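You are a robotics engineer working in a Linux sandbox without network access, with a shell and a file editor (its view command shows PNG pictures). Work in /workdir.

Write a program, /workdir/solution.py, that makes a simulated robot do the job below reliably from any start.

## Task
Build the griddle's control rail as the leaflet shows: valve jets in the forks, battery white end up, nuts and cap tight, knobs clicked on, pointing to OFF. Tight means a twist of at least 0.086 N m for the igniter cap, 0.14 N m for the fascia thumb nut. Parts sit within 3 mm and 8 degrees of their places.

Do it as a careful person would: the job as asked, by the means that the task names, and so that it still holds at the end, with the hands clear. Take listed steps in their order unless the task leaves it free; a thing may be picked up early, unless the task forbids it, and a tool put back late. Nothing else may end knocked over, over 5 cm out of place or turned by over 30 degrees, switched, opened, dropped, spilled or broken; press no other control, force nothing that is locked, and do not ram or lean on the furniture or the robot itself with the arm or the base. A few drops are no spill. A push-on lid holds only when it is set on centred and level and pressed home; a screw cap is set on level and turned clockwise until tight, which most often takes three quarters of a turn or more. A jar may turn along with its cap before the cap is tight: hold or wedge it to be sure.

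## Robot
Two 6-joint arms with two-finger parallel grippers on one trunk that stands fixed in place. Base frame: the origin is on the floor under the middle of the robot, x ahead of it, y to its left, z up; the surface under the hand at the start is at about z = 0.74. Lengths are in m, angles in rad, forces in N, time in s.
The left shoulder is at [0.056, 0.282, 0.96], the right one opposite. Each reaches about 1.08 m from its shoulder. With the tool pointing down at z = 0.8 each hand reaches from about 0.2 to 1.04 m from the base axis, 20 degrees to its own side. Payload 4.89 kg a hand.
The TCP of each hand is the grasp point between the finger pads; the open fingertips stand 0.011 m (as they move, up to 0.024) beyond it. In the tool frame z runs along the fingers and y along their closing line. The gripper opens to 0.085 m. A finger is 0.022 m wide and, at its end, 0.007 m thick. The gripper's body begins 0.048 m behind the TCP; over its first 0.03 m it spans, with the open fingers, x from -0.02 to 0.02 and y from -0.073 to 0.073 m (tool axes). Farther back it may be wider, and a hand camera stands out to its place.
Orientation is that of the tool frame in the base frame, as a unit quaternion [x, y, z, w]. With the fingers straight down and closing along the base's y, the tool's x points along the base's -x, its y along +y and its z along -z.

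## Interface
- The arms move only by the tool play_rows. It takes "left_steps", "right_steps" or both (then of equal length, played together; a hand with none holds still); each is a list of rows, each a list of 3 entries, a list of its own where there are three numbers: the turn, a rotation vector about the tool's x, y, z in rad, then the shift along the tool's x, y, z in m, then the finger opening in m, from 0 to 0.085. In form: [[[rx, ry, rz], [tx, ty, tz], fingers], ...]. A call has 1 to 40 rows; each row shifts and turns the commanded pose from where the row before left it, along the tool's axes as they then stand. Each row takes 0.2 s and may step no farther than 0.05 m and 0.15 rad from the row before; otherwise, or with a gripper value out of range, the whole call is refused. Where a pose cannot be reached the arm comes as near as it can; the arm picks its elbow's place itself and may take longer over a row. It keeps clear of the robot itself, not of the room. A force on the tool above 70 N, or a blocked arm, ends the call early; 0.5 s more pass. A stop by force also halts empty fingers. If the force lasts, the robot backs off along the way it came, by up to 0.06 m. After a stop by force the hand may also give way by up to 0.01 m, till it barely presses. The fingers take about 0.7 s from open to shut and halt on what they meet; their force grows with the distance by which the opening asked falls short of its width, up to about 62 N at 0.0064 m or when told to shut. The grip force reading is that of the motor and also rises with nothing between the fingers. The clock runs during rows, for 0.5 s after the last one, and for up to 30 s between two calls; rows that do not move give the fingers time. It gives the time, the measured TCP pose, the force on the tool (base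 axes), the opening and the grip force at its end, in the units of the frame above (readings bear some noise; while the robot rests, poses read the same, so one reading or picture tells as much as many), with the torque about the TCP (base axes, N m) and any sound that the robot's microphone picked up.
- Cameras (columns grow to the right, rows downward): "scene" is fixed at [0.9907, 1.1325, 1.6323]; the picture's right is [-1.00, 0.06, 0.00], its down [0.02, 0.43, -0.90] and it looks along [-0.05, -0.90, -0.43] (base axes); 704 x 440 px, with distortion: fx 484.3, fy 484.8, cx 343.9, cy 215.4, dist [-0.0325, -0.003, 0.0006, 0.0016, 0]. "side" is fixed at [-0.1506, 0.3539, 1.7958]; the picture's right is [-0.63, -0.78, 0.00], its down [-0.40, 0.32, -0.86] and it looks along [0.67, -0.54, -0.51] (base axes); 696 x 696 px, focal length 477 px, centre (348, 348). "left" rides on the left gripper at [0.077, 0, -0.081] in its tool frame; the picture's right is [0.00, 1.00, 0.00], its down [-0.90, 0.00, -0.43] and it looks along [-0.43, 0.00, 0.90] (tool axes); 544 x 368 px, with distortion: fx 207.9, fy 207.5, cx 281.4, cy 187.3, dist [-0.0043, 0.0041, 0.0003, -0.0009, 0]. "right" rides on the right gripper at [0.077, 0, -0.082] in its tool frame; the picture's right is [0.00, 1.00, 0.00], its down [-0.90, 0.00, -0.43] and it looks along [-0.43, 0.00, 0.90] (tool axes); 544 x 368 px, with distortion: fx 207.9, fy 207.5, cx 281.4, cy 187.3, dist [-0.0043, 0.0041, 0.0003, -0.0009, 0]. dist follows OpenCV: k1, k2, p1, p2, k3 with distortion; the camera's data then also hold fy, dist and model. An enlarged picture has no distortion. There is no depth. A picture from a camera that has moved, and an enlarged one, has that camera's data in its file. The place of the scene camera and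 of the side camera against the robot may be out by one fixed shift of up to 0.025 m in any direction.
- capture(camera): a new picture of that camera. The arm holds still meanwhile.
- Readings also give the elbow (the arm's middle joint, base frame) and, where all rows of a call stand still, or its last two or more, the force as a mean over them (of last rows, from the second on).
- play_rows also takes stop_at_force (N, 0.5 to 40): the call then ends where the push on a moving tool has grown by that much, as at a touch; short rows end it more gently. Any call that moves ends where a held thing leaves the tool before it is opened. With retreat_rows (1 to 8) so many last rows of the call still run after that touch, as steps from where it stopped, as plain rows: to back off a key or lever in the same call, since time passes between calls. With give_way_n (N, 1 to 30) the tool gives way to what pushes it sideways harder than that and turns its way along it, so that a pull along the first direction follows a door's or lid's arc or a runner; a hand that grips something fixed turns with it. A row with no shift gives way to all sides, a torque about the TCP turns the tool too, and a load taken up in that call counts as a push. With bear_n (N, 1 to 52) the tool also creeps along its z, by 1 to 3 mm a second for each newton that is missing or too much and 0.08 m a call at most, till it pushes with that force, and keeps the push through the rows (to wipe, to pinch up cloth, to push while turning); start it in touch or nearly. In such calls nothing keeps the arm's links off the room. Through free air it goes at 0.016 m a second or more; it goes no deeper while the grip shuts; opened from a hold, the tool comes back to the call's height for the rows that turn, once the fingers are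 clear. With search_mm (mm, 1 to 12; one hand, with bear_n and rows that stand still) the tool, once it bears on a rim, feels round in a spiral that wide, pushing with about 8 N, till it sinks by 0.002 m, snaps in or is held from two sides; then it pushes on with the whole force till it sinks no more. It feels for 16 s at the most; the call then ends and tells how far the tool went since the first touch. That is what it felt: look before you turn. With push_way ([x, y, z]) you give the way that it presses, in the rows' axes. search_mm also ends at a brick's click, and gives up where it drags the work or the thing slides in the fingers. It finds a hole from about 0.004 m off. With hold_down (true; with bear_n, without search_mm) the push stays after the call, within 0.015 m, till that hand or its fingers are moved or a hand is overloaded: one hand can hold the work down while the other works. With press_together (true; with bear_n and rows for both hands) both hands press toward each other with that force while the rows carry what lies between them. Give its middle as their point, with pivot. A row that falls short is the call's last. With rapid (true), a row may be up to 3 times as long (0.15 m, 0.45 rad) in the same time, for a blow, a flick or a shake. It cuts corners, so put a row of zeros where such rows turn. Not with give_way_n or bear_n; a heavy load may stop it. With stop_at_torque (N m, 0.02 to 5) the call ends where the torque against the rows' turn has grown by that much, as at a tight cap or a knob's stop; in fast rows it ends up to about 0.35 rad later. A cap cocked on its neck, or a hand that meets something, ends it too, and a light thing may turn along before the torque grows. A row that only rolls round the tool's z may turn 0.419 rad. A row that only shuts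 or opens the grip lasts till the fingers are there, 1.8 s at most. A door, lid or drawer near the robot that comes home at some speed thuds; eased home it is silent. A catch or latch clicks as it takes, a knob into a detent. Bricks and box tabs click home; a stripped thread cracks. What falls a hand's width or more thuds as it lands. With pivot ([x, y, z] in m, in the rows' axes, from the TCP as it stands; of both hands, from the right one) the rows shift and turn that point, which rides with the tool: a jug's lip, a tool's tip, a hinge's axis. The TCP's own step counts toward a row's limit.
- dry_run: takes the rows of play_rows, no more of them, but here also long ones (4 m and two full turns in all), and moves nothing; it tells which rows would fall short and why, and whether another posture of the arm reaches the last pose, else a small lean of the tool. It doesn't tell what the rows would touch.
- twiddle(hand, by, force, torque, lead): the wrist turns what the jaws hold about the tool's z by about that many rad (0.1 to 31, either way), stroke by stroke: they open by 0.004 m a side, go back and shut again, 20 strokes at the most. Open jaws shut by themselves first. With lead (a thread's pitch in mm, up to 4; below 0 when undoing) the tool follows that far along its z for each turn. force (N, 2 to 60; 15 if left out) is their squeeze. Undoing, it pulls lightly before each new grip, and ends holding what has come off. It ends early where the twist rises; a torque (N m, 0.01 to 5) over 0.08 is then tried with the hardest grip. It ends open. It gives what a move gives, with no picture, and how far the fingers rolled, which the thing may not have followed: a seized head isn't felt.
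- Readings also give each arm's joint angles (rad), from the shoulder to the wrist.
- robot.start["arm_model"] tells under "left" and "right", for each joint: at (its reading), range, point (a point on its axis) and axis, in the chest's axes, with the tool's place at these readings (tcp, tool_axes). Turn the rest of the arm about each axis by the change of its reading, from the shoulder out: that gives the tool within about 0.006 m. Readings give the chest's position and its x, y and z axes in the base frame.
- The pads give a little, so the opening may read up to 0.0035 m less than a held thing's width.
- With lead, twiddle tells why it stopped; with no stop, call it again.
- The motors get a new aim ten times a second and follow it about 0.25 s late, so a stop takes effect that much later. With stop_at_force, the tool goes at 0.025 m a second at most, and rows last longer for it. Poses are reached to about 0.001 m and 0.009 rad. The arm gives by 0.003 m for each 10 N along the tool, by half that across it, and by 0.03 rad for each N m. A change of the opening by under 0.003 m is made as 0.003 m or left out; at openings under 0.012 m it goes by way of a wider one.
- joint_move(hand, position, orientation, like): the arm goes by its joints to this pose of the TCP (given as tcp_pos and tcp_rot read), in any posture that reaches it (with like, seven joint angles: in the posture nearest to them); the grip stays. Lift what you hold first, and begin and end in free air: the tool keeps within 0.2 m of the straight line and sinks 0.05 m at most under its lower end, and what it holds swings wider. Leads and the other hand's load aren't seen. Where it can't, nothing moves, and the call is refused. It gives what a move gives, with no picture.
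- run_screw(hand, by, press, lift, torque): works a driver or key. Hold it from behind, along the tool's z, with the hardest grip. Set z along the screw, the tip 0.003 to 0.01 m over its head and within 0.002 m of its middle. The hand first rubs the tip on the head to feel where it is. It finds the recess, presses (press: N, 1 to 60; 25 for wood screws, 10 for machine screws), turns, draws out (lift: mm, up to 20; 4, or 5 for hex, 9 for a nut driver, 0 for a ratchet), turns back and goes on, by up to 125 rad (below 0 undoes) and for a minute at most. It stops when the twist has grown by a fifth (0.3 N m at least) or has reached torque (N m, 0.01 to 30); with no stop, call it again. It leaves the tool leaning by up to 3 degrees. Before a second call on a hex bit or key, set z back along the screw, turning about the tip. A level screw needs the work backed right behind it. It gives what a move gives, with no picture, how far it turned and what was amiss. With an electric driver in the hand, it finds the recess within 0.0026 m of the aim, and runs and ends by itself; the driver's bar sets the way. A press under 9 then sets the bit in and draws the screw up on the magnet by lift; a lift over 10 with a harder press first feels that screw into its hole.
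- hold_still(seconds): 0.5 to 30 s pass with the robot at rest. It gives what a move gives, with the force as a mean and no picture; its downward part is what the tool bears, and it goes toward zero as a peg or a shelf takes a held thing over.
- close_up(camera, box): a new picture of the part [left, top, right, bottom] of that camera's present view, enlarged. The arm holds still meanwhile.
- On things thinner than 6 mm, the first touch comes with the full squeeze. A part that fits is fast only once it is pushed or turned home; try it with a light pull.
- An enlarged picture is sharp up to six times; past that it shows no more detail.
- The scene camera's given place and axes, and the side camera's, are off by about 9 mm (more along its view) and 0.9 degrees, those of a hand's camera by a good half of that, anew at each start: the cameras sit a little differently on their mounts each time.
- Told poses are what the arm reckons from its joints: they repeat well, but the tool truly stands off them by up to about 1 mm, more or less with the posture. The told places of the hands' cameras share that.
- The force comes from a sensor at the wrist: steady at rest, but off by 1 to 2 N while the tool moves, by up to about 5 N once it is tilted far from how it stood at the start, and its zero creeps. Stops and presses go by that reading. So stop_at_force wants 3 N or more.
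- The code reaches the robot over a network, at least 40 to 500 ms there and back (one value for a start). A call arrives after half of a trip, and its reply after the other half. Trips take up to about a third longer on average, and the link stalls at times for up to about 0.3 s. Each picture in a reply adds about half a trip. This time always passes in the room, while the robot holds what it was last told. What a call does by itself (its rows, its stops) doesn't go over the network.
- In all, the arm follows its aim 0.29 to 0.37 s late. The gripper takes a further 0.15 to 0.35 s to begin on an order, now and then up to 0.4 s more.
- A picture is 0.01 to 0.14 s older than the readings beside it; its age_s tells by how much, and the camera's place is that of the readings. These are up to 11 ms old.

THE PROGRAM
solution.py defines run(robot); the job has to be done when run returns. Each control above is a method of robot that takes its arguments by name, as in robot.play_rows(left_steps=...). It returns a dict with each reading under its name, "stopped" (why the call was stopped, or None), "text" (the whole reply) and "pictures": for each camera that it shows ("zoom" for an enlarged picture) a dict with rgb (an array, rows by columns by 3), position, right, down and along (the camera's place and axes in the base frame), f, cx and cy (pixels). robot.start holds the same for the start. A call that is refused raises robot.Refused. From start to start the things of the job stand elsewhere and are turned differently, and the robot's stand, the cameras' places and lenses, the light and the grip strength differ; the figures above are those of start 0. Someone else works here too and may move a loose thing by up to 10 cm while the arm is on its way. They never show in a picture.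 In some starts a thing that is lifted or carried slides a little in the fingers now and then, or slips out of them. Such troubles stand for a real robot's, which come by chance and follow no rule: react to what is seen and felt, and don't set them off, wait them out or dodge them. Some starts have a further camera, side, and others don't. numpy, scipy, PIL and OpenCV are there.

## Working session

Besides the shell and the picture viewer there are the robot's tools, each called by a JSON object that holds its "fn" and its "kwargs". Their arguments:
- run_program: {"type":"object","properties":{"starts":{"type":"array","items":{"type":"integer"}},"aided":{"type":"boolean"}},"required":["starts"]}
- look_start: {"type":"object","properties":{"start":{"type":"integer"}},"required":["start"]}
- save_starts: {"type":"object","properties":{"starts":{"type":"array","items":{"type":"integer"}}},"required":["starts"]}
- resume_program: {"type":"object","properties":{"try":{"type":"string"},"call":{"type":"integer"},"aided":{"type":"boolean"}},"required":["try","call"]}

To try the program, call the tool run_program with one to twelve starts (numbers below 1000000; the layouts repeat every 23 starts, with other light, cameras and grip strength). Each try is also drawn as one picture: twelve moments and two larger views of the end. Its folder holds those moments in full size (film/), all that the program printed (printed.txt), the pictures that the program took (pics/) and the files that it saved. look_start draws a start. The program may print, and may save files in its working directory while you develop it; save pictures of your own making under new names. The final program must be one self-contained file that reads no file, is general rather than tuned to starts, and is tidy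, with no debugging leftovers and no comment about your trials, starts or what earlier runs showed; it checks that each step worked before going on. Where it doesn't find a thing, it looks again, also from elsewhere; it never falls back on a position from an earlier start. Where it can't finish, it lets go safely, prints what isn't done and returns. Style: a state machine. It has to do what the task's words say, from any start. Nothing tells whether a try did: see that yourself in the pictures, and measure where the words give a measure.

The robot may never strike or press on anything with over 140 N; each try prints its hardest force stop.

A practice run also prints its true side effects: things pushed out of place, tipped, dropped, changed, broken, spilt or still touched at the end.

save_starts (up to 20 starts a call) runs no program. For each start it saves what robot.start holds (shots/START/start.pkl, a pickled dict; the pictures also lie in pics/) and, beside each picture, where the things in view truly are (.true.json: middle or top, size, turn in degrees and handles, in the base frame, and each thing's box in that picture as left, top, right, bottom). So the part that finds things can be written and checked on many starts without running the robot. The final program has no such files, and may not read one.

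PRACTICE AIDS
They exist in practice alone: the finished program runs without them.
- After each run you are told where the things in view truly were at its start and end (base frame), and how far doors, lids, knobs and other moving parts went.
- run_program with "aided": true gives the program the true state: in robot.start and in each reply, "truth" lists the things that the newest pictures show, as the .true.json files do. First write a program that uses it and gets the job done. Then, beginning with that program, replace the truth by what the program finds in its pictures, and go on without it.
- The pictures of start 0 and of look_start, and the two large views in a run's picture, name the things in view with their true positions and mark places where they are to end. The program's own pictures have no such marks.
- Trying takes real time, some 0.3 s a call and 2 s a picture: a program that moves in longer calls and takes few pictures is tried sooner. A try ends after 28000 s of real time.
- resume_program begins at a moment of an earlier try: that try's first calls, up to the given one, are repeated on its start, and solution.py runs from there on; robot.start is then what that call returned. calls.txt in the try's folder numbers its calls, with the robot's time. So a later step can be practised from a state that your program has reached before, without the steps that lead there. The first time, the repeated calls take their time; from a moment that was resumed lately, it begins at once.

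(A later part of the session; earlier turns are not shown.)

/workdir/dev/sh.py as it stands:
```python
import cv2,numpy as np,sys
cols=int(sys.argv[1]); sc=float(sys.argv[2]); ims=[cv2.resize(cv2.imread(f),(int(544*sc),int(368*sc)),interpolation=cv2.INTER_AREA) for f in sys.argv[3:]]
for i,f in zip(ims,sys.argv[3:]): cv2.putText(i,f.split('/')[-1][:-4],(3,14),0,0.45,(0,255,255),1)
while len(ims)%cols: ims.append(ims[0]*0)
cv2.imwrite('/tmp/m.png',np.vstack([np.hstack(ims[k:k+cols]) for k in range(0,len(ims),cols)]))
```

View /workdir/runs/038_start160/film.png

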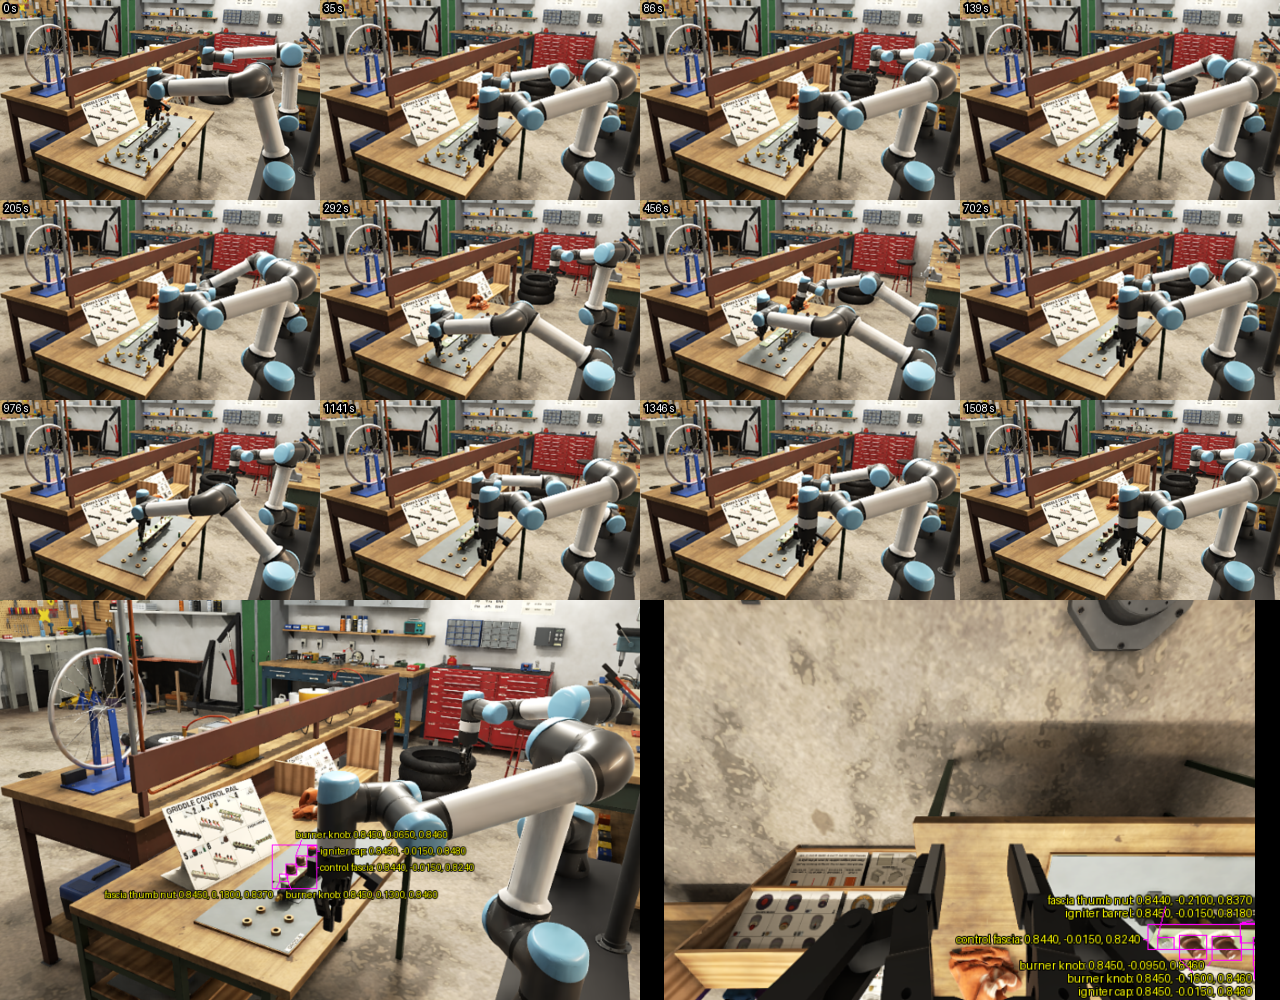

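```bash
cd /workdir/runs; sed -n 500,570p 038_start160/log.txt | cut -c1-260; ls 038_start160 | head -80 | tr '\n' ' '; ls 038_start160/pics | sed -n 1,400p | grep -E "^(30|31)" | tr '\n' ' '
```

```text
[292] STATE choose
[292] MOVE nut [686.7  40.8 751.1] yaw 0.3 tilt 90.0 s 0.78 ('left', False, 0.004) [0.7321 0.0972 0.7524]
[292] STATE pick
[293]    . 15 r  [ 480.7 -600.7 1051.4] F [ 0.6  0.2 -0.3] M [-0.03  0.1   0.01] w 0.0416 
[294]    . 14 l  [634.3  40.5 824.8] F [-0.3 -1.1 -1.4] M [ 0.14 -0.14  0.08] w 0.0327 
[295]    * close_up left t=None
[295] refound nut [686.5  40.9 751.1] yaw -14.1 tilt 89.9 s 0.52 [-0.1562  0.1169  0.0295]
[296]    . 2 l  [637.2  39.7 820.6] F [-0.2 -1.2 -1.1] M [ 0.15 -0.09  0.09] w 0.0327 
[297]    > 12 l {'stop_at_force': 5} [666.1  40.1 768. ] F [-0.4 -1.1 -1.5] M [ 0.15 -0.14  0.07] w 0.0327 
[298]    . 2 l  [666.1  40.1 768.2] F [-0.4 -1.  -1.2] M [ 0.13 -0.13  0.07] w 0.0327 
[299]    . 1 l  [666.9  40.6 768.3] F [-0.5 -1.2 -1.6] M [ 0.17 -0.16  0.08] w 0.0216 
[299] shut 0.0213 0.0216
[300]    > 7 l {'stop_at_force': 11} [666.8  40.3 798.1] F [ 0.  -1.3 -2.4] M [ 0.18 -0.15  0.08] w 0.0216 
[300] STATE set_down
[301]    . 19 l  [732.5 114.6 808.3] F [-0.6  3.1 -1.4] M [-0.36  0.03  0.09] w 0.0216 
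[302]    * close_up left t=None
[302] hold 0.81 0.85 0.81 [ 0.01 -0.02  0.29 -0.89  0.18  0.57] [-0.32  0.15 -0.19]
[302] off centre left 0.6253
[303]    . 2 l  [732.4 114.7 803. ] F [-0.6  2.8 -1.7] M [-0.36  0.03  0.07] w 0.0216 
[304]    > 4 l {'stop_at_force': 4} [732.3 114.6 783.8] F [-0.5  2.9 -2. ] M [-0.42  0.03  0.08] w 0.0216 
[305]    > 11 l {'stop_at_force': 3} [732.2 114.5 778.9] F [-0.2  2.8 -1.3] M [-0.4   0.04  0.08] w 0.0216 stopped in row 8 (left hand): the force on the tool changed by as much as was asked
[306]    . 1 l  [732.2 114.5 778.9] F [-0.5  3.3 -1.7] M [-0.46  0.04  0.09] w 0.0335 
[307]    . 4 l  [732.3 171.1 811.5] F [-1.1  2.4 -2. ] M [-0.4  -0.03  0.15] w 0.0335 
[307] STATE choose
[307] MOVE nut [731.4  97.2 759.1] yaw 89.9 tilt 0.0 s 0.00 ('left', True, 0.004) [0.8439 0.1807 0.8294]
[307] STATE pick
[308]    . 15 l  [731.7  96.3 844.5] F [ 0.4  0.6 -1.1] M [-0.1   0.07 -0.02] w 0.0335 
[309]    * close_up left t=None
[309] refound nut [732.   97.4 759.1] yaw 90.4 tilt 0.0 s 0.83 [ 0.5936  0.2594 -0.0116]
[310]    . 2 l  [732.5  96.6 839.9] F [ 0.1 -0.2 -0.1] M [ 0.01  0.02 -0.03] w 0.0335 
[311]    > 12 l {'stop_at_force': 5} [732.4  96.6 782.9] F [ 0.6  0.7 -0.1] M [-0.09  0.05 -0.01] w 0.0335 stopped in row 12 (left hand): the force on the tool changed by as much as was asked
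[312]    . 3 l  [731.6  97.4 845.2] F [ 0.4  0.2 -1.5] M [-0.03  0.05 -0.03] w 0.0335 
[312] SETBACK the fingers met something on the way to the nut
[312] STATE recover
[313]    > hold_still r {'seconds': 0.5} [ 480.8 -600.3 1051.4] F [0.3 0.  0. ] M [0.01 0.04 0.01] w 0.0416 
[314]    . 7 l  [731.8  97.4 895.2] F [ 0.2  0.2 -1.1] M [-0.04  0.03 -0.03] w 0.0335 
[314] STATE look_round
[315]    . 14 l  [ 830.4  472.5 1047.5] F [ 0.  -0.2 -0.9] M [ 0.02  0.   -0.01] w 0.0853 
[316]    * close_up left t=None
[317]    . 7 l  [ 828.9  212.5 1047.4] F [ 0.2  0.7 -0.7] M [-0.09  0.04 -0.02] w 0.0853 
[318]    * close_up left t=None
[319]    . 13 l  [ 479.2  599.8 1049.4] F [ 0.4  0.1 -0.4] M [ 0.01  0.07 -0.03] w 0.0853 
[320]    . 16 r  [ 779.8   35.3 1048.9] F [ 0.3  0.1 -0.2] M [-0.02  0.03  0.01] w 0.0848 
[321]    * close_up right t=None
[322]    . 6 r  [ 831.2 -182.9 1049. ] F [ 0.1  0.4 -0.2] M [-0.05  0.02  0.01] w 0.0848 
[323]    * close_up right t=None
[324]    . 7 r  [ 831.5 -433.1 1049.3] F [ 0.1  0.5 -0.2] M [-0.07  0.02  0.01] w 0.0848 
[325]    * close_up right t=None
[325] track 0.75 [ 0.    0.   -0.14 -0.09 -0.03  0.41]
[325] still there knob [ 880.7 -444.9  760.3] yaw -161.7 tilt 32.7 s 0.80 0.8073
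[325] still there knob [ 936.7 -403.9  765.1] yaw -95.0 tilt 0.0 s 0.75 0.7638
[325] still there knob [ 940.9 -310.9  765.4] yaw -53.2 tilt 0.0 s 0.78 0.8123
[325] still there knob [ 749.1 -447.5  760.1] yaw 83.4 tilt 25.8 s 0.79 0.7545
[325] still there battery [704.7 -99.4 777.6] yaw 87.9 tilt 0.0 s 0.88 0.747
[325] still there cap [636.7 -20.4 754.1] yaw 35.8 tilt 180.0 s 0.82 0.8803
[326]    . 12 r  [ 481.7 -600.3 1048.9] F [ 0.8  0.5 -0.1] M [-0.06  0.1   0.01] w 0.0848 
[327]    . 14 l  [738.6 107.5 878.2] F [-0.3  0.2 -1.2] M [-0.05 -0.03 -0.02] w 0.0853 
[328]    * close_up left t=None
[329]    . 10 l  [722.5 148.2 865.4] F [ 0.6 -0.2 -0.7] M [ 0.02  0.09 -0.03] w 0.0853 
[330]    * close_up left t=None
[330] inspect [0.7337 0.1078 0.7644] ['nut'] nut [731.9  97.3 758.9] yaw 95.0 tilt 0.0 s 0.77
[330] HAVE knob [ 880.7 -444.9  760.3] yaw -161.7 tilt 32.7 s 0.80
[330] HAVE knob [ 936.7 -403.9  765.1] yaw -95.0 tilt 0.0 s 0.75
[330] HAVE knob [ 940.9 -310.9  765.4] yaw -53.2 tilt 0.0 s 0.78
[330] HAVE knob [ 749.1 -447.5  760.1] yaw 83.4 tilt 25.8 s 0.79
[330] HAVE battery [704.7 -99.4 777.6] yaw 87.9 tilt 0.0 s 0.88
[330] HAVE cap [636.7 -20.4 754.1] yaw 35.8 tilt 180.0 s 0.82
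[330] HAVE nut [731.9  97.3 758.9] yaw 95.0 tilt 0.0 s 0.77
[330] truth [('gas valve', [0.86, 0.13, 0.823], -90.0, 0, [0.792, 0.854]), ('gas valve', [0.86, -0.095, 0.823], -90.0, 0, [0.792, 0.854]), ('gas valve', [0.859, -0.16, 0.823], -90.0, 0, [0.792, 0.854]), ('gas valve', [0.86, 0.065, 0.823], -90.0, 0, [0.792, 0.8
[330] STATE choose
[330] MOVE nut [731.9  97.3 758.9] yaw 95.0 tilt 0.0 s 0.77 ('left', True, 0.004) [0.8443 0.1806 0.8294]
after_115.jpg after_133.jpg after_151.jpg after_199.jpg after_217.jpg after_259.jpg after_292.jpg after_361.jpg after_378.jpg after_437.jpg after_458.jpg after_505.jpg after_542.jpg after_580.jpg calls.txt film film.png hold_106.pk hold_124.pk hold_142.pk hold_161.pk hold_175.pk hold_190.pk hold_208.pk hold_250.pk hold_270.pk hold_302.pk hold_339.pk hold_371.pk hold_387.pk hold_405.pk hold_419.pk hold_446.pk hold_493.pk hold_514.pk hold_529.pk hold_552.pk hold_567.pk log.txt pics present_106.jpg present_124.jpg present_142.jpg present_190.jpg present_208.jpg present_250.jpg present_270.jpg present_339.jpg present_371.jpg present_419.jpg present_446.jpg present_493.jpg present_529.jpg present_567.jpg printed.txt refound_117.jpg refound_135.jpg refound_154.jpg refound_168.jpg refound_183.jpg refound_201.jpg refound_222.jpg refound_243.jpg refound_263.jpg refound_295.jpg refound_309.jpg refound_332.jpg refound_364.jpg refound_380.jpg refound_398.jpg refound_412.jpg refound_439.jpg refound_460.jpg refound_486.jpg refound_507.jpg refound_522.jpg refound_545.jpg refound_560.jpg refound_99.jpg solution.py 300_zoom.json 300_zoom.png 304_zoom.json 304_zoom.png 311_zoom.json 311_zoom.png 
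```

```bash
cd /workdir/dev; cat src/55_grips.py; cat src/60_arm.py
```

```text
# --------------------------------------------------------------------------
# Grips, and the room they need
# --------------------------------------------------------------------------

PAD_HALF_WIDTH, PAD_LENGTH, PALM_DEPTH = 11 * MM, 38 * MM, 66 * MM
STANDOFF, LEAST_BEARING = 65 * MM, 4.5 * MM
KNUCKLE = Shape(Solid(0.068 * sphere_points(40), "other", False), spacing=20)


@dataclass(frozen=True, eq=False)
class Grip:
    """The tool's pose in a part's frame, the width held, and the length over which the pads bear."""
    tool: np.ndarray
    width: float
    bearing: float

    def spun(self, angle):
        return Grip(pose(turn(Z, angle)) @ self.tool, self.width, self.bearing)


def grip_at(shape, rotation, tips):
    """The grip with the tool so turned and the fingertips on both sides of a point, or None if it would not hold."""
    x, y, z = ((shape.face_points - tips) @ rotation).T
    between = (np.abs(x) < PAD_HALF_WIDTH + MM) & (z < MM)
    if not between.any() or z.min() < -PALM_DEPTH:
        return None
    edges = y[between].min(), y[between].max()
    on_pad = (np.abs(x) < PAD_HALF_WIDTH - 1.5 * MM) & (z < -1.5 * MM) & (z > -PAD_LENGTH)
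    facing = shape.face_normals @ rotation[:, 1]
    contacts = [np.column_stack([x, z])[on_pad & (np.abs(y - edge) < 0.35 * MM) & (side * facing > 0.96)]
                for side, edge in zip((-1, 1), edges)]
    if (any(len(contact) < 3 or contact[:, 1].min() > -2.5 * MM for contact in contacts)
            or np.linalg.norm(contacts[0].mean(axis=0) - contacts[1].mean(axis=0)) > 3 * MM):
        return None
    width = edges[1] - edges[0]
    origin = tips + rotation @ [0, np.mean(edges), -fingertip(width)]
    return Grip(pose(rotation, origin), width, min(np.linalg.norm(np.ptp(c, axis=0)) for c in contacts))


def grip_on(shape, azimuth, tilt, height, bite, aside=0.0):
    """The grip across a part's axis whose fingertips reach by bite past the axis at that height, or None."""
    rotation = turn(Z, azimuth) @ TOOL_DOWN @ turn(Y, tilt)
    return grip_at(shape, rotation, height * Z + rotation @ [-aside, 0, bite])


def spins(kind):
    """The turns about its axis under which a part stays the same."""
    return np.arange(0, 2 * np.pi - 0.01, kind.period or np.pi / 12)


@functools.cache
def fitting_grips(kind):
    """The grips from above with which a part can be put in its place."""
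    grips = [grip_on(kind.shape, azimuth, lean, height * MM + PAD_HALF_WIDTH * abs(np.sin(lean)), 0)
             for height, azimuth, lean in itertools.product(kind.fingertips, kind.azimuths, kind.leans)]
    return [grip.spun(angle) for grip in grips for angle in spins(kind)]


@functools.cache
def all_grips(kind):
    """Grips from every side, for turning a part over or bringing it nearer, and their poses as one array."""
    top = kind.shape.corners[:, 2].max()
    grips = []
    for azimuth in np.arange(0, kind.period - 0.01, np.pi / 12) if kind.period else [0.0]:
        for tilt in np.radians(np.arange(-180, 180, 15)):
            for height, bite, aside in itertools.product((0.3, 0.5, 0.7), (0.5, 3.5, 7, 12), (-5.5, 0, 5.5)):
                grip = grip_on(kind.shape, azimuth, tilt, height * top, bite * MM, aside * MM)
                if grip and grip.bearing > LEAST_BEARING:
                    grips.append(grip)
    grips = fitting_grips(kind) + [grip.spun(angle) for grip in grips for angle in spins(kind)]
    return grips, np.array([grip.tool for grip in grips])


def makeshift_grips(part):
    """Grips on any two opposite faces of a part as it lies, the most upright first."""
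    shape, down = part.kind.shape, -part.frame[2, :3]
    walls = np.flatnonzero(np.abs(shape.face_normals @ down) < 0.5)
    for lean, index in itertools.product(np.radians((0, 15, -15, 30, -30, 45, -45)), walls[::len(walls) // 400 + 1]):
        across = shape.face_normals[index]
        along = turn(across, lean) @ unit(down - across * (down @ across))
        grip = grip_at(shape, np.column_stack([np.cross(across, along), across, along]),
                       shape.face_points[index] + 3 * MM * along)
        if grip and grip.bearing > LEAST_BEARING:
            yield grip


class Room:
    """The free space over the bench. The leaflet leans back from just behind the board."""

    LEAFLET_FOOT, LEAFLET_SLOPE, LEAFLET_HEIGHT = 0.205, 0.45, 0.27

    def __init__(self, bench, without=()):
        self.bench = bench
        self.screens = [(shape, inverse(frame)) for shape, frame in bench.bodies(without) if shape in (RAIL, FASCIA)]
        self.points = np.vstack([carry(frame, np.vstack([shape.face_points, shape.edge_points]))
                                 for shape, frame in bench.bodies(without)])
        self.points = self.points[np.argsort(self.points[:, 2])]

    def above_ground(self, points):
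        """The least distance of points from the table, the board and the leaflet."""
        local = self.bench.local(points)
        leaflet = np.maximum.reduce([self.LEAFLET_FOOT + self.LEAFLET_SLOPE * (local[:, 2] + BOARD_HEIGHT) - local[:, 0],
                                     local[:, 2] - self.LEAFLET_HEIGHT, np.abs(local[:, 1]) - 0.32])
        return float(min(np.min(points[:, 2] - self.bench.ground(points, 3.5 * MM)), leaflet.min()))

    def off_things(self, shape, frame, enough):
        """The distance of a shape from the things on the bench, up to what is enough."""
        corners = carry(frame, shape.corners)
        near = self.points[np.searchsorted(self.points[:, 2], corners[:, 2].min() - enough):]
        near = near[(near[:, 1] > corners[:, 1].min() - enough) & (near[:, 1] < corners[:, 1].max() + enough)]
        local = carry(inverse(frame), near)
        local = local[np.all((local > shape.corners.min(axis=0) - enough) & (local < shape.corners.max(axis=0) + enough),
                             axis=1)]
        return float(shape.depths(local).min(initial=enough))

    def spares_wrist(self, arm, tool):
        return all(self.above_ground(knuckle[None]) > KNUCKLE.radius
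                   and self.off_things(KNUCKLE, pose(None, knuckle), MM) >= MM
                   for knuckle in arm.kinematics.knuckles(tool))

    def clears(self, shape, frame, margin):
        return self.above_ground(carry(frame, shape.corners)) > margin and self.off_things(shape, frame, margin) >= margin

    def shows(self, arm, tool, point):
        """Whether the rail and the fascia leave the hand's camera a clear view of a point."""
        eye = carry(tool, arm.camera.mount[:3, 3])
        points = ball(point + 0.02 * unit(eye - point), 0.008)
        return all(shape.hides(carry(back, points), carry(back, eye)).mean() < 0.2 for shape, back in self.screens)

    def holds(self, shape, frame):
        """Whether a part can be set down at a pose."""
        return self.bench.clearance(shape, frame) > -MM and self.off_things(shape, frame, 0.01) >= 0.01

    def admits(self, arm, tool, width, margin):
        """Whether the gripper can come to a pose, see and close on something of that width there, and lift it."""
        shut, opened = gripper_shape(width), gripper_shape(opening_for(width, margin))
        standoff, lifted, tips = backed(tool, STANDOFF), shifted(tool, 0.03 * Z), carry(tool, fingertip(width) * Z)
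        way_in = [shifted(standoff, 0.06 * Z), shifted(standoff, 0.03 * Z), standoff, blend(standoff, tool, 0.5)]
        return (not self.bench.shuns(tool)
                and self.above_ground(carry(tool, shut.corners)) > 1.2 * MM
                and self.above_ground(carry(tool, opened.corners[opened.corners[:, 2] < 0])) > 3 * MM + margin
                and arm.kinematics.reaches(tool, standoff, lifted)
                and self.spares_wrist(arm, tool) and self.off_things(opened, tool, margin) >= margin
                and all(self.clears(shut, shifted(tool, height * Z), MM) for height in (0, 0.03, 0.06))
                and all(self.clears(opened, frame, margin) for frame in way_in)
                and self.shows(arm, standoff, tips) and self.shows(arm, lifted, tips + 0.03 * Z))

    def takes_shut(self, arm, tool, margin):
        """Whether the gripper, shut and empty, keeps clear of the things and off the ground at a pose."""
        shut = gripper_shape(0)
        return (arm.kinematics.reaches(tool) and self.above_ground(carry(tool, shut.corners)) > 0.5 * MM
                and self.above_ground(carry(tool, shut.corners[shut.corners[:, 2] < 0])) > margin
                and self.off_things(shut, tool, margin) >= margin and self.spares_wrist(arm, tool))

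    def passes(self, arm, tool, margin):
        """Whether the hand, with what it holds, keeps clear of everything at a pose."""
        return (arm.kinematics.reaches(tool) and self.spares_wrist(arm, tool)
                and all(self.clears(*body, margin) for body in arm.bodies(tool)))

    def spots(self):
        """Places on the table or the board, no farther off than the rail, and how far round each it is free and level."""
        bench = self.bench
        points = Grid(bench.board, (-0.2, 0.02), (-0.6, 0.52), 0.0125).points.reshape(-1, 3)
        points = points[bench.on_table(points, -0.055)]
        points[:, 2] = bench.ground(points)
        level = sum(4 * MM * (bench.on_board(points, -reach) == bench.on_board(points, reach))
                    for reach in np.arange(4, 61, 4) * MM)
        return points, np.minimum(level, cKDTree(self.points[::3, :2]).query(points[:, :2])[0])


def opening_for(width, margin):
    return min(width + 2 * (margin + 1.5 * MM), WIDE_OPEN)


def backed(tool, distance):
    return shifted(tool, -distance * tool[:3, 2])

# --------------------------------------------------------------------------
# Arms
# --------------------------------------------------------------------------

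EMPTY_WIDTH = 3 * MM


class Arm:
    """One arm with its gripper and camera. It keeps track of the pose last commanded."""

    ROW_SHIFT, ROW_TURN, ROW_ROLL, MOST_ROWS = 0.048, 0.145, 0.4, 40

    def __init__(self, robot, hand):
        self.robot, self.hand = robot, hand
        self.kinematics = Kinematics(robot.start, hand)
        self.reply = robot.start
        self.aim, self.doubt = self.tool, 1.0
        self.opening = min(self.reply[hand + "_opening"], WIDE_OPEN)
        self.camera = Camera(robot.start["pictures"][hand], self.tool)
        self.side = 1 if hand == "left" else -1
        self.held = None  # a part, with its pose in the tool's frame
        self.off_centre = 0.0  # how far along the tool's y the camera shows the middle between the fingers
        self.heard = ""  # the sounds since the fingers last took hold

    @property
    def tool(self):
        return pose(Rotation.from_quat(self.reply[self.hand + "_tcp_rot"]).as_matrix(),
                    self.reply[self.hand + "_tcp_pos"])

    @property
    def width(self):
        return self.reply[self.hand + "_opening"]

    @property
    def force(self):
        return np.array(self.reply[self.hand + "_ft_force"])

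    @property
    def moment(self):
        return np.array(self.reply[self.hand + "_moment"])

    def bodies(self, tool):
        held = [(self.held.kind.shape, tool @ self.held.frame)] if self.held else []
        return [(gripper_shape(self.width if self.held else self.opening), tool)] + held

    def rows(self, path):
        """The rows that lead through poses, which are then taken as commanded."""
        rows = []
        for target in path:
            shift = self.aim[:3, :3].T @ (target[:3, 3] - self.aim[:3, 3])
            rows.append([turn_between(self.aim, target).round(7).tolist(), shift.round(7).tolist(), float(self.opening)])
            self.aim = target
        return {self.hand + "_steps": rows}

    def resync(self, reply):
        """After a call that moved the commanded pose by itself, goes on from the measured one."""
        self.reply = reply
        self.aim, self.doubt = self.tool, 25.0

    def take_note(self, reply):
        self.reply = reply
        self.heard += reply["text"].partition("heard:")[2].partition("\n")[0]
        if self.held and (self.width < EMPTY_WIDTH or "left the tool" in (reply["stopped"] or "")):
            raise Setback(f"the {self.held.kind.name} slipped from the fingers")

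    def play(self, path, loaded=False, **options):
        """Runs through poses, one to a row. Returns why it was stopped, or None."""
        for first in range(0, len(path), self.MOST_ROWS):
            self.take_note(self.robot.play_rows(**self.rows(path[first:first + self.MOST_ROWS]), **options))
            if self.reply["stopped"] or "bear_n" in options:
                self.resync(self.reply)
                return self.reply["stopped"]
        if not loaded:
            gain = 1.0 if gap(self.aim, self.tool) > 3 * MM else self.doubt / (self.doubt + 1)
            self.aim = blend(self.aim, self.tool, gain)
            self.doubt = self.doubt * (1 - gain) + 0.02 if gain < 1 else 1.0
        return None

    def _rows_needed(self, start, end, step):
        spin = turn_between(start, end)
        only_roll = gap(start, end) < 1e-9 and np.hypot(spin[0], spin[1]) < 1e-9
        return max(gap(start, end) / step, np.linalg.norm(spin) / (self.ROW_ROLL if only_roll else self.ROW_TURN))

    def line(self, start, end, step=ROW_SHIFT):
        count = max(1, int(np.ceil(self._rows_needed(start, end, step))))
        return [blend(start, end, (i + 1) / count) for i in range(count)]

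    def _resample(self, corners):
        """Evenly spaced rows along a dense chain of poses."""
        costs = np.cumsum([0] + [max(gap(a, b) / self.ROW_SHIFT, np.linalg.norm(turn_between(a, b)) / self.ROW_TURN)
                                 for a, b in zip(corners, corners[1:])])
        marks = np.linspace(0, costs[-1], max(1, int(np.ceil(costs[-1]))) + 1)[1:]
        places = np.interp(marks, costs + 1e-9 * np.arange(len(costs)), np.arange(len(costs)))
        return [blend(corners[min(int(p), len(corners) - 2)], corners[min(int(p), len(corners) - 2) + 1],
                      p - min(int(p), len(corners) - 2)) for p in places[:-1]] + [corners[-1]]

    def sweep(self, start, end):
        """Rows from one pose to another that stay within reach and within the wrist's range."""
        kinematics = self.kinematics
        rolls = kinematics.roll(start), kinematics.roll(end)
        lean = Rotation.from_matrix(swing(start[:3, 2], end[:3, 2])).as_rotvec()
        count = int(max(gap(start, end) / 0.03, abs(rolls[1] - rolls[0]) / 0.15, np.linalg.norm(lean) / 0.15)) + 1
        between = [kinematics.rolled(start[:3, 3] + s * (end[:3, 3] - start[:3, 3]), turn(lean, s) @ start[:3, 2],
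                                     rolls[0] + s * (rolls[1] - rolls[0])) for s in np.arange(1, count) / count]
        return self._resample([start] + between + [end])

    def raised(self, tool, level):
        if tool[2, 3] >= level:
            return tool
        position, _ = self.kinematics.drawn_in(np.array([tool[0, 3], tool[1, 3], level]), tool[:3, 2])
        return pose(tool[:3, :3], position)

    def follow(self, path):
        """Runs through poses in free air."""
        target = path[-1]
        for _ in range(2):
            if self.play(path + [target]):
                raise Setback(f"the {self.hand} arm was stopped on its way: {self.reply['stopped']}")
            if gap(self.tool, target) < 3 * MM:
                return
            path = self.line(self.aim, target)
        raise Setback(f"the {self.hand} arm fell short of its aim")

    def go(self, target, step=ROW_SHIFT):
        self.follow(self.line(self.aim, target, step))

    def go_over(self, target, level):
        """Up to a level, across, and down to the target."""
        corners = [self.aim, self.raised(self.aim, level), self.raised(target, level), target]
        self.follow([row for start, end in zip(corners, corners[1:]) if start is not end
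                     for row in self.sweep(start, end)])

    def touch(self, target, force, step=0.003):
        """Moves straight toward the target until it feels the force. True if it did."""
        return self.play(self.line(self.aim, target, step), stop_at_force=force) is not None

    def bear(self, force, rows=3, **options):
        """Pushes straight down with a steady force."""
        return self.play([self.aim] * rows, bear_n=force, push_way=(-self.aim[2, :3]).round(5).tolist(), **options)

    def set_fingers(self, opening):
        self.opening = float(np.clip(opening, 0, WIDE_OPEN))
        self.play([self.aim], loaded=True)

    def twiddle(self, **options):
        """Turns what is between the fingers, stroke by stroke. Returns why it was stopped, or None."""
        self.take_note(self.robot.twiddle(hand=self.hand, **options))
        self.resync(self.reply)
        self.opening = min(self.width, WIDE_OPEN)
        return self.reply["stopped"]

    def look(self, *clouds, box=None):
        """An enlarged picture that holds clouds of points, or of a box in the camera's view."""
        if box is None:
            box = self.camera.box_round(self.tool, np.vstack(clouds))
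        picture = self.robot.close_up(camera=self.hand, box=box)["pictures"]["zoom"]
        return View(picture, self.camera, self.width)
```

```bash
cd /workdir/runs; sed -n 570,590p 038_start160/log.txt | cut -c1-260; echo; grep -n -A28 "SETBACK the fingers met" 038_start137/log.txt | grep -v still | cut -c1-200 | tail -3;  grep -n -A75 "SETBACK the fingers met" 038_start137/log.txt | grep -A12 "MOVE nut" | cut -c1-200;  grep -n -A85 "SETBACK the fingers met" 038_start152/log.txt | grep -A12 "MOVE nut" | cut -c1-200; grep -n "KINDS = " -A22 ../dev/src/25_parts.py
```

```text
[330] MOVE nut [731.9  97.3 758.9] yaw 95.0 tilt 0.0 s 0.77 ('left', True, 0.004) [0.8443 0.1806 0.8294]
[330] STATE pick
[331]    . 6 l  [732.6  98.2 843.5] F [ 0.3  0.6 -1. ] M [-0.1   0.05 -0.01] w 0.0324 
[332]    * close_up left t=None
[332] refound nut [732.   97.4 758.9] yaw 95.0 tilt 0.0 s 0.79 [ 0.1115  0.1343 -0.0296]
[333]    . 2 l  [731.6  97.7 838.2] F [ 0.2  0.4 -0.7] M [-0.06  0.04 -0.01] w 0.0324 
[334]    > 12 l {'stop_at_force': 5} [731.6  97.5 778.9] F [ 0.2  0.  -0.5] M [-0.01  0.03 -0.01] w 0.0324 
[335]    . 2 l  [731.5  97.5 778.8] F [-0.3 -0.1 -1. ] M [ 0.02 -0.05  0.  ] w 0.0324 
[336]    . 1 l  [731.5  97.5 778.9] F [ 0.   0.4 -0.1] M [-0.04  0.02  0.  ] w 0.0219 
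[336] shut 0.0213 0.0219
[337]    > 7 l {'stop_at_force': 11} [731.2  97.5 808.5] F [ 0.5  0.1 -1.6] M [-0.01  0.08 -0.02] w 0.0219 
[337] STATE line_up
[338]    . 8 l  [874.  180.2 893.7] F [ 0.2  0.  -0.8] M [ 0.    0.04 -0.03] w 0.0219 
[339]    * close_up left t=None
[339] hold 0.9 0.9 0.9 [ 0.   -0.01  0.24 -1.44  0.26 -0.21] [-1.05  0.24 -0.74]
[339] off centre left 0.7715
[339] track 0.71 [ 0.    0.    0.    0.47 -0.58  0.03]
[339] counterpart [-0.   -0.   -0.   -0.2   0.23 -0.  ]
[339] STATE insert
[340]    . 2 l  [842.9 179.7 893.1] F [ 0.6  0.6 -1.5] M [-0.07  0.09 -0.01] w 0.0219 
[341]    . 2 l  [843.7 179.4 877.1] F [-0.1  0.5 -0.8] M [-0.08 -0.01 -0.02] w 0.0219 

571-[336]    . 10 l  [734.  136.3 868.1] F [0.7 0.3 0.8] M [-0.03  0.07 -0.02] w 0.0848 
572-[337]    * close_up left t=None
573-[337] inspect [0.7453 0.0951 0.765 ] ['nut', 'battery', 'valve'] nut [746.5  95.9 759.6] yaw 88.7 tilt 0.0 s 0.85
583-[337] MOVE nut [746.5  95.9 759.6] yaw 88.7 tilt 0.0 s 0.85 ('left', True, 0.004) [0.8458 0.1809 0.83  ]
584-[337] STATE pick
585-[338]    . 16 l  [746.9  95.4 845.5] F [0.6 0.8 1.1] M [-0.11  0.08  0.01] w 0.032 
586-[339]    * close_up left t=None
587-[339] refound nut [746.2  95.9 759.6] yaw 89.5 tilt 0.0 s 0.85 [-0.3394  0.0382  0.0291]
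588-[340]    . 2 l  [746.9  95.5 840.6] F [1.2 0.2 1. ] M [-0.02  0.18  0.  ] w 0.032 
589-[341]    > 13 l {'stop_at_force': 5} [746.9  95.5 781. ] F [0.9 0.4 1. ] M [-0.07  0.12  0.  ] w 0.032 
590-[342]    . 2 l  [746.9  95.5 781.1] F [0.9 0.4 1.1] M [-0.06  0.12 -0.01] w 0.032 
591-[343]    . 1 l  [746.9  95.5 781.2] F [1.1 0.3 1.3] M [-0.05  0.15  0.  ] w 0.0216 
592-[343] shut 0.0213 0.0216
593-[344]    > 7 l {'stop_at_force': 11} [746.5  95.5 810.6] F [0.8 0.1 0.2] M [ 0.    0.1  -0.01] w 0.0216 
594-[344] STATE line_up
595-[345]    . 9 l  [875.6 181.4 895.1] F [0.6 0.1 0.4] M [-0.03  0.06  0.01] w 0.0216 
535-[305] MOVE nut [637.6  23.  751.9] yaw 0.4 tilt 90.0 s 0.78 ('left', False, 0.0012) [ 0.6918 -0.0297  0.7638]
536-[305] STATE pick
537-[306]    . 11 l  [656.   23.  837.2] F [ 0.1 -1.5 -0.4] M [ 0.2   0.04 -0.07] w 0.0265 
538-[307]    * close_up left t=None
539-[307] refound nut [638.1  23.4 751.9] yaw -0.2 tilt 89.0 s 0.89 [0.501  0.3688 0.0304]
540-[308]    . 2 l  [655.5  24.4 833. ] F [ 0.2 -1.8 -0.2] M [ 0.25  0.04 -0.07] w 0.0265 
541-[309]    > 12 l {'stop_at_force': 5} [639.8  24.9 774.8] F [ 0.6 -2.   0. ] M [ 0.28  0.1  -0.07] w 0.0265 
542-[310]    . 2 l  [639.8  24.9 775. ] F [ 0.5 -2.1 -0.4] M [ 0.28  0.09 -0.08] w 0.0265 
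543-[311]    . 1 l  [639.9  24.4 775. ] F [ 0.3 -1.9  0.3] M [ 0.27  0.03 -0.07] w 0.0216 
544-[311] shut 0.0213 0.0216
545-[312]    > 7 l {'stop_at_force': 11} [639.8  24.5 805. ] F [ 0.7 -1.7 -1. ] M [ 0.25  0.12 -0.1 ] w 0.0216 
546-[312] STATE set_down
547-[313]    . 3 l  [685.2 -29.  817.4] F [ 0.4 -1.4 -0.3] M [ 0.19  0.06 -0.05] w 0.0216 
--
562-[323] MOVE nut [684.4 -29.2 764. ] yaw -177.7 tilt 90.0 s 0.72 ('right', False, 0.004) [ 0.6964 -0.0421  0.7561]
563-[323] STATE pick
564-[324]    . 17 l  [ 479.5  600.  1050.4] F [ 0.3 -1.4 -0.8] M [0.22 0.03 0.  ] w 0.0851 
565-[325]    . 15 r  [635.4 -29.4 840. ] F [1.2 0.6 1.7] M [-0.06  0.29 -0.01] w 0.0329 
566-[326]    . 2 r  [638.5 -30.5 837.6] F [1.3 1.3 1.3] M [-0.15  0.27 -0.05] w 0.0329 
567-[327]    * close_up right t=None
568-[327] refound nut [684.5 -29.1 764. ] yaw -3.3 tilt 89.8 s 0.81 [0.1331 0.1316 0.0107]
569-[328]    . 2 r  [641.5 -29.6 833.7] F [0.6 0.8 1.5] M [-0.08  0.19 -0.02] w 0.0329 
570-[329]    > 12 r {'stop_at_force': 5} [671.2 -29.4 781.8] F [1.4 1.1 1.4] M [-0.12  0.26 -0.05] w 0.0329 
571-[330]    . 2 r  [671.4 -29.4 781.7] F [1.2 0.7 1.4] M [-0.07  0.25 -0.01] w 0.0329 
572-[331]    . 1 r  [671.4 -29.4 781.8] F [1.5 1.  1.9] M [-0.09  0.31 -0.02] w 0.0216 
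573-[331] shut 0.0213 0.0216
574-[332]    > 7 r {'stop_at_force': 11} [671.3 -29.3 811.2] F [1.5 1.3 0.4] M [-0.15  0.25 -0.07] w 0.0216 
87:KINDS = {kind.name: kind for kind in (
88-    Kind("barrel", BARREL, ((0, 39),), np.pi / 2, ("black",), (16,), (0, np.pi / 6, np.pi / 3), 12 * MM),
89-    Kind("valve", VALVE, tuple((y, 40) for y in SOCKETS), 2 * np.pi, ("brass",), (14,), (0, np.pi), 11 * MM),
90-    Kind("fascia", FASCIA, ((0, 66),), 2 * np.pi, (), (1.6,), (np.pi / 2, -np.pi / 2), 35 * MM,
91-         leans=(0, 0.2, -0.2)),
92-    Kind("nut", NUT, tuple((y, 77) for y in POSTS), 0.0, ("steel", "white"), (3.5,), (0,), 15 * MM),
93-    Kind("battery", BATTERY, ((0, 52),), 0.0, ("green", "white"), (36,), (0,), 40 * MM, 7 * MM),
94-    Kind("cap", CAP, ((0, 82),), 0.0, ("black", "red"), (6, 13.7), (0,), 14 * MM),
95-    Kind("knob", KNOB, tuple((y, 81) for y in SOCKETS), 2 * np.pi, ("brown",), (9, 13.7),
96-         tuple(side + turned for turned in (np.pi / 16, -np.pi / 16) for side in (0, np.pi)), 21 * MM,
97-         standing=(0, 0.3, 0.55), lying=np.radians(111)))}
98-
99-
100-@dataclass(eq=False)
101-class Part:
102-    kind: Kind
103-    frame: np.ndarray
104-    score: float = 0.0
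105-
106-    @property
107-    def body(self):
108-        return self.kind.shape, self.frame
109-
```

```bash
cd /workdir/dev; python3 sh.py 3 0.8 ../runs/038_start160/refound_309.jpg ../runs/038_start160/refound_332.jpg ../runs/038_start137/refound_316.jpg ../runs/038_start152/refound_280.jpg ../runs/038_start160/refound_460.jpg ../runs/038_start160/refound_295.jpg
```

```text
(no output)
```

View /tmp/m.png

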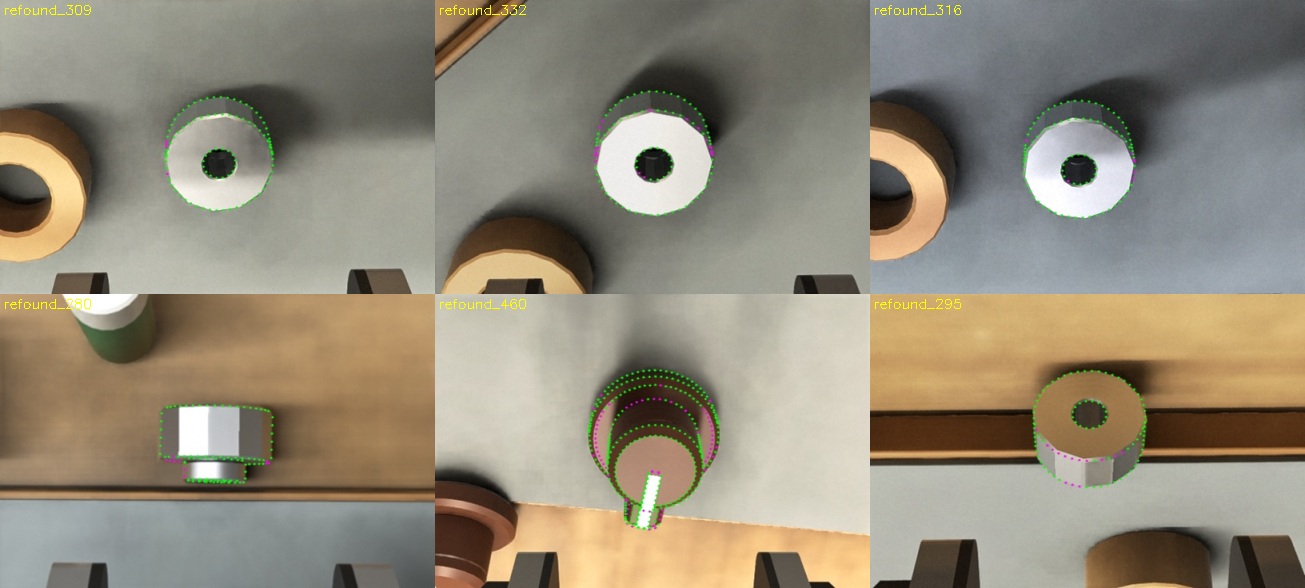

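```bash
cd /workdir/dev; cat src/48_bench.py; sed -n 1,86p src/25_parts.py; sed -n 108,160p src/25_parts.py
```

```text
# --------------------------------------------------------------------------
# The bench: what is known to be where
# --------------------------------------------------------------------------

class Bench:
    """The table, the board with the rail, and the parts found so far."""

    def __init__(self, board, rail, views):
        self.board, self.rail = board, rail
        self.loose, self.fitted = [], []
        self.shunned = []  # tool poses at which a grip has failed
        self.table_span = self._table_span(views)

    def _table_span(self, views):
        grid = Grid(shifted(self.board, -BOARD_HEIGHT * Z), (-0.4, 0.21), (-0.9, 0.9), 0.004)
        x, y = grid.local[..., 0], grid.local[..., 1]
        top = within(x, y, BOARD_SPAN, 0.012)
        for view in views:
            colours, shown = grid.lay(view, colours_of(view.balanced()))
            alike = likeness(colours)
            top |= shown & (alike[MATERIALS.index("wood")] > alike[MATERIALS.index("other")] + 2.5)
        rows = ndimage.binary_closing(top[:, np.abs(y[0]) < 0.4].mean(axis=1) > 0.5, iterations=2)
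        columns = ndimage.binary_closing(top[np.abs(x[:, 0]) < 0.14].mean(axis=0) > 0.4, iterations=2)
        spans = []
        for inside, places in ((rows, x[:, 0]), (columns, y[0])):
            runs, _ = ndimage.label(inside)
            run = places[runs == runs[np.abs(places).argmin()]]
            spans.append((run.min() / MM, run.max() / MM))
        return spans

    @property
    def level(self):
        return self.board[2, 3]

    def local(self, points):
        return carry(inverse(self.board), points)

    def over(self, spans, points, margin):
        local = self.local(points)
        return within(local[..., 0], local[..., 1], spans, margin)

    def on_board(self, points, margin=0.0):
        return self.over(BOARD_SPAN, points, margin)

    def on_table(self, points, margin=0.0):
        return self.over(self.table_span, points, margin)

    def ground(self, points, margin=0.0):
        return self.level - BOARD_HEIGHT * ~self.on_board(points, margin)

    @property
    def cover(self):
        """The fascia, once it is on the rail."""
        return next((part for part in self.fitted if part.kind.name == "fascia"), None)

    @property
    def deck(self):
        """The spans, in the rail's frame, and the level of the top of what is built so far."""
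        return (FASCIA_SPAN, self.cover.frame[2, 3] + FASCIA_TOP) if self.cover else (BAR_SPAN, self.level + BAR_TOP)

    def footing(self, points):
        """The level on which things at those points would rest: the table, the board or the deck."""
        (spans, top), (x, y, _) = self.deck, carry(inverse(self.rail), points).T
        return np.where(within(x, y, spans, -2 * MM) & (points[:, 2] > top - 8 * MM), top, self.ground(points, -MM))

    def clearance(self, shape, frame):
        """How far a shape floats above its footing."""
        points = carry(frame, np.vstack([shape.corners, shape.edge_points]))
        return float(np.min(points[:, 2] - self.footing(points)))

    def shuns(self, tool):
        return any(gap(tool, failed) < 6 * MM and np.abs(np.diag(failed[:3, :3].T @ tool[:3, :3])).min() > 0.9
                   for failed in self.shunned)

    def bodies(self, without=()):
        """Everything that stands on the table or the board, as shapes with their poses."""
        return ([(RAIL, self.rail), (STANDS, self.board)]
                + [part.body for part in self.loose + self.fitted if part not in without])

    def assembly(self):
        return [(RAIL, self.rail)] + [part.body for part in self.fitted]

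    def move_assembly(self, motion):
        """Takes note that the rail, which only stands on the board, has slid with all that is on it."""
        rail = flattened(motion @ self.rail, self.level)
        for part in self.fitted:
            part.frame = rail @ inverse(self.rail) @ part.frame
        self.rail = rail

    def missing(self, kind):
        return max(len(kind.places) - sum(part.kind is kind for part in self.loose + self.fitted), 0)

    def admit(self, doubtful):
        """Makes up for missing parts with the likeliest of some doubtful ones; a failed grip there counts against one."""
        def likelihood(part):
            return part.score - 0.05 * sum(np.linalg.norm(tool[:3, 3] - part.centre) < 0.04 for tool in self.shunned)

        for part in sorted(doubtful, key=likelihood, reverse=True):
            if self.missing(part.kind) and all(np.linalg.norm(part.centre - other.centre) > 0.012 for other in self.loose):
                self.loose.append(part)

    def open_seats(self, kind):
        seats = [self.rail @ pose(None, (0, y * MM, z * MM)) for y, z in kind.places]
        return [seat for seat in seats if not any(part.kind is kind and gap(part.frame, seat) < 0.02
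                                                  for part in self.fitted)]

# --------------------------------------------------------------------------
# The parts. Each frame has its origin under the part's middle; on the finished rail all frames are
# parallel, with x toward the forks and y toward the gas inlet.
# --------------------------------------------------------------------------

SOCKETS = (145, 80, -80, -145)
POSTS = (195, -195)
BOARD_HEIGHT = 12 * MM
WIDE_OPEN = 85 * MM
BOARD_SPAN, NAME_PLATE = ((-150, 180), (-420, 420)), ((-149, -130), (316, 420))
BAR_SPAN, FASCIA_SPAN = ((-16, 16), (-210, 210)), ((-29, 29), (-215, 215))
BAR_TOP, FASCIA_END, FASCIA_TOP, FASCIA_UNDERSIDE, DIAL_PITCH = 39 * MM, 215 * MM, 10.8 * MM, 9.3 * MM, 65 * MM


def rail_pieces():
    pieces = [block("black", *BAR_SPAN, (15, 39), 1.0),
              block("steel", (-16, 16), (-16, 16), (39, 51)),
              lathe("brass", (210, 11), (220, 11), at=(0, 0, 27), axis=Y, sides=6, outlined=False),
              lathe("brass", (220, 7), (236, 7), at=(0, 0, 27), axis=Y, sides=12, outlined=False)]
    for side in (-1, 1):
        pieces += [stroke((13.8 * side, -13, 51), (13.8 * side, 13, 51)),
                   stroke((-13, 13.8 * side, 51), (13, 13.8 * side, 51)),
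                   block("steel", (-50, 50), (170 * side - 14.7, 170 * side + 14.7), (0, 3))]
    for y in SOCKETS:
        pieces += [lathe("brass", (39, 11.9), (51, 11.9), at=(0, y, 0)), rim(6.6, (0, y, 50)), rim(7.7, (0, y, 51)),
                   block("steel", (24.3, 31.7), (y + 5.7, y + 8.7), (39, 61.3)),
                   block("steel", (24.3, 31.7), (y - 8.7, y - 5.7), (39, 61.3)),
                   block("steel", (16, 32), (y - 9, y + 9), (36, 39), outlined=False)]
    for y in POSTS:
        pieces += [lathe("steel", (39, 8), (75, 8), at=(0, y, 0)),
                   lathe("steel", (75, 2.8), (91.2, 2.8), (92, 2.0), at=(0, y, 0), sides=12)]
    return pieces


def fascia_pieces():
    pieces = [block("sage", *FASCIA_SPAN, (0, 10.8)), rim(11.4, (0, 0, 10.8))]
    for y in SOCKETS:
        pieces += [rim(5.5, (0, y, 10.8)), rim(28, (0, y, 10.8))]
    return pieces + [rim(3.5, (0, y, 10.8)) for y in POSTS]


RAIL = Shape(*rail_pieces(), spacing=2)
FASCIA = Shape(*fascia_pieces(), spacing=3, most_per_edge=28,
               hollow=Shape(block("other", (-27, 27), (-216, 216), (-1, 9)), spacing=20))
MAT = Shape(block("mat", *(np.array(BOARD_SPAN) + (2, -2)), (-0.4, 0)), spacing=12)
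VALVE = Shape(lathe("brass", (0, 5.5), (0.8, 6.3), (11, 6.3)),
              block("brass", (-10.9, 10.9), (-10.9, 10.9), (11, 33), 1.8),
              lathe("brass", (33, 4), (60.3, 4), (61.3, 3), sides=16),
              lathe("brass", (11, 4.4), (32, 4.4), at=(0, 0, 17), axis=X, sides=16),
              lathe("brass", (32.6, 4.8), (40.8, 4.8), at=(0, 0, 17), axis=X, sides=16))
BARREL = Shape(block("black", (-13, 13), (-13, 13), (0, 12)),
               lathe("black", (12, 13.5), (33.2, 13.5), (34, 12.7)),
               lathe("black", (34, 10.5), (52.2, 10.5), (52.9, 9.8)), rim(8.4, (0, 0, 52.9)))
BATTERY = Shape(lathe("green", (0, 6.95), (35, 6.95)), lathe("white", (35, 6.95), (47.9, 6.95), (48.4, 6.45)),
                lathe("steel", (48.4, 2.5), (50, 2.5), sides=12))
CAP = Shape(lathe("black", (0, 14.6), (21.8, 14.6), (22.7, 13.8)),
            lathe("red", (22.7, 11.1), (24.5, 11.1), (27.5, 8.1)), rim(11.3, (0, 0, 0), -Z))
NUT = Shape(lathe("steel", (0, 5.9), (4, 5.9)), lathe("steel", (4, 10.75), (13.5, 10.75)),
            rim(3.25, (0, 0, 13.5)), rim(3.5, (0, 0, 0), -Z))
KNOB = Shape(lathe("brown", (0, 17.9), (4.8, 17.9), (6.5, 16.1)),
             lathe("brown", (6.5, 12.1), (23.2, 12.1), (25.2, 10.1)),
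             block("brown", (9, 19.2), (-4.4, 4.4), (6, 23.3), 1.3),
             block("white", (0, 11.5), (-1.6, 1.6), (25.2, 25.7)),
             block("white", (12, 18), (-1.6, 1.6), (23.3, 23.8)), rim(4.6, (0, 0, 0), -Z))
STANDS = Shape(*[lathe("beech", (0, 14.4), (12, 14.4), at=(x, y, 0), sides=16)
                 for x, y in itertools.product((-70, 30), (280, 355))],
               lathe("beech", (0, 14.9), (14, 14.9), at=(-105, 70, 0), sides=16), spacing=3)


@dataclass(frozen=True, eq=False)
class Kind:
    name: str
    shape: Shape
    places: tuple      # the (y, z) of each one on the finished rail
    period: float      # the turn about its axis that leaves it the same, or zero if any turn does
    telltales: tuple   # the materials that give it away in a picture
    fingertips: tuple  # how far down it the fingers may reach to put it in its place
    azimuths: tuple    # and from which sides
    entry: float       # how far above its place it first meets its counterpart
    drop: float = 0.0  # how far above its place it is let go
    leans: tuple = (0,)  # how far the tool may lean against its axis
    standing: tuple = (0,)  # the tilts at which it may be let go to end up standing
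    lying: float = np.pi / 2  # its tilt when it lies on its side


        return self.kind.shape, self.frame

    @property
    def centre(self):
        return carry(self.frame, self.kind.shape.centre)

    @property
    def tilt(self):
        return angle_between(self.frame[:3, 2], Z)

    def distances(self, points):
        return self.kind.shape.depths(carry(inverse(self.frame), points))


def fingertip(opening):
    """How far the fingertips stand beyond the TCP."""
    return np.sqrt(0.0575 ** 2 - (opening / 2 - 0.0055) ** 2) - 0.0332


def link(width, *corners):
    """A flat link of the gripper from its (y, z) outline."""
    return Solid(np.array([(x, y, z) for x in (-width, width) for y, z in corners]) * MM, "black", False)


@functools.cache
def _gripper(opening, fingers_only):
    pad, tip = opening / 2, fingertip(opening * MM) / MM
    knee = 55.2 + 6.9 * opening / 85, -63.5 - 23.8 * opening / 85
    pieces = [block("black", (-31, 31), (-38, 38), (-95, -65), 8, False),
              lathe("black", (-240, 52), (-80, 52), sides=12, outlined=False),
              Solid(np.array([(x, y, z) for x, z in ((56, -87), (97, -68), (108, -92), (66, -112), (35, -125))
                              for y in (-45, 45)]) * MM, "other", False)]
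    for side in (-1, 1):
        outlines = [(11, (pad, tip), (pad + 7.3, tip), (pad + 8.5, tip - 38), (pad, tip - 38)),
                    (13.5, (pad + 5, tip - 20), (pad + 12, tip - 22), (pad + 31, tip - 48), (pad + 28, tip - 57),
                     (pad + 2, tip - 48)),
                    (19.5, (pad + 2, tip - 42), (pad + 12, tip - 40), (20, -80), (8, -76)),
                    (9, (pad + 21, tip - 52), (pad + 30, tip - 46), (knee[0] + 7, knee[1]), (knee[0], knee[1] - 7),
                     (30, -90))]
        pieces += [link(width, *[(side * y, z) for y, z in corners]) for width, *corners in outlines]
    return Shape(*pieces[3 * fingers_only:], spacing=5)


def gripper_shape(opening, fingers_only=False):
    return _gripper(round(opening / MM), fingers_only)
```

```bash
cd /workdir/dev; ls ../runs/038_start160/pics | head -20; python3 sh.py 3 0.75 $(ls ../runs/038_start160/pics/*zoom.png | head -5) $(ls ../runs/038_start160/pics/3[1-2]*zoom.png | sed -n 3,3p)
```

```text
000_left.json
000_left.png
000_right.json
000_right.png
000_scene.json
000_scene.png
000_side.json
000_side.png
004_zoom.json
004_zoom.png
006_zoom.json
006_zoom.png
010_zoom.json
010_zoom.png
013_zoom.json
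013_zoom.png
015_zoom.json
015_zoom.png
018_zoom.json
018_zoom.png
```

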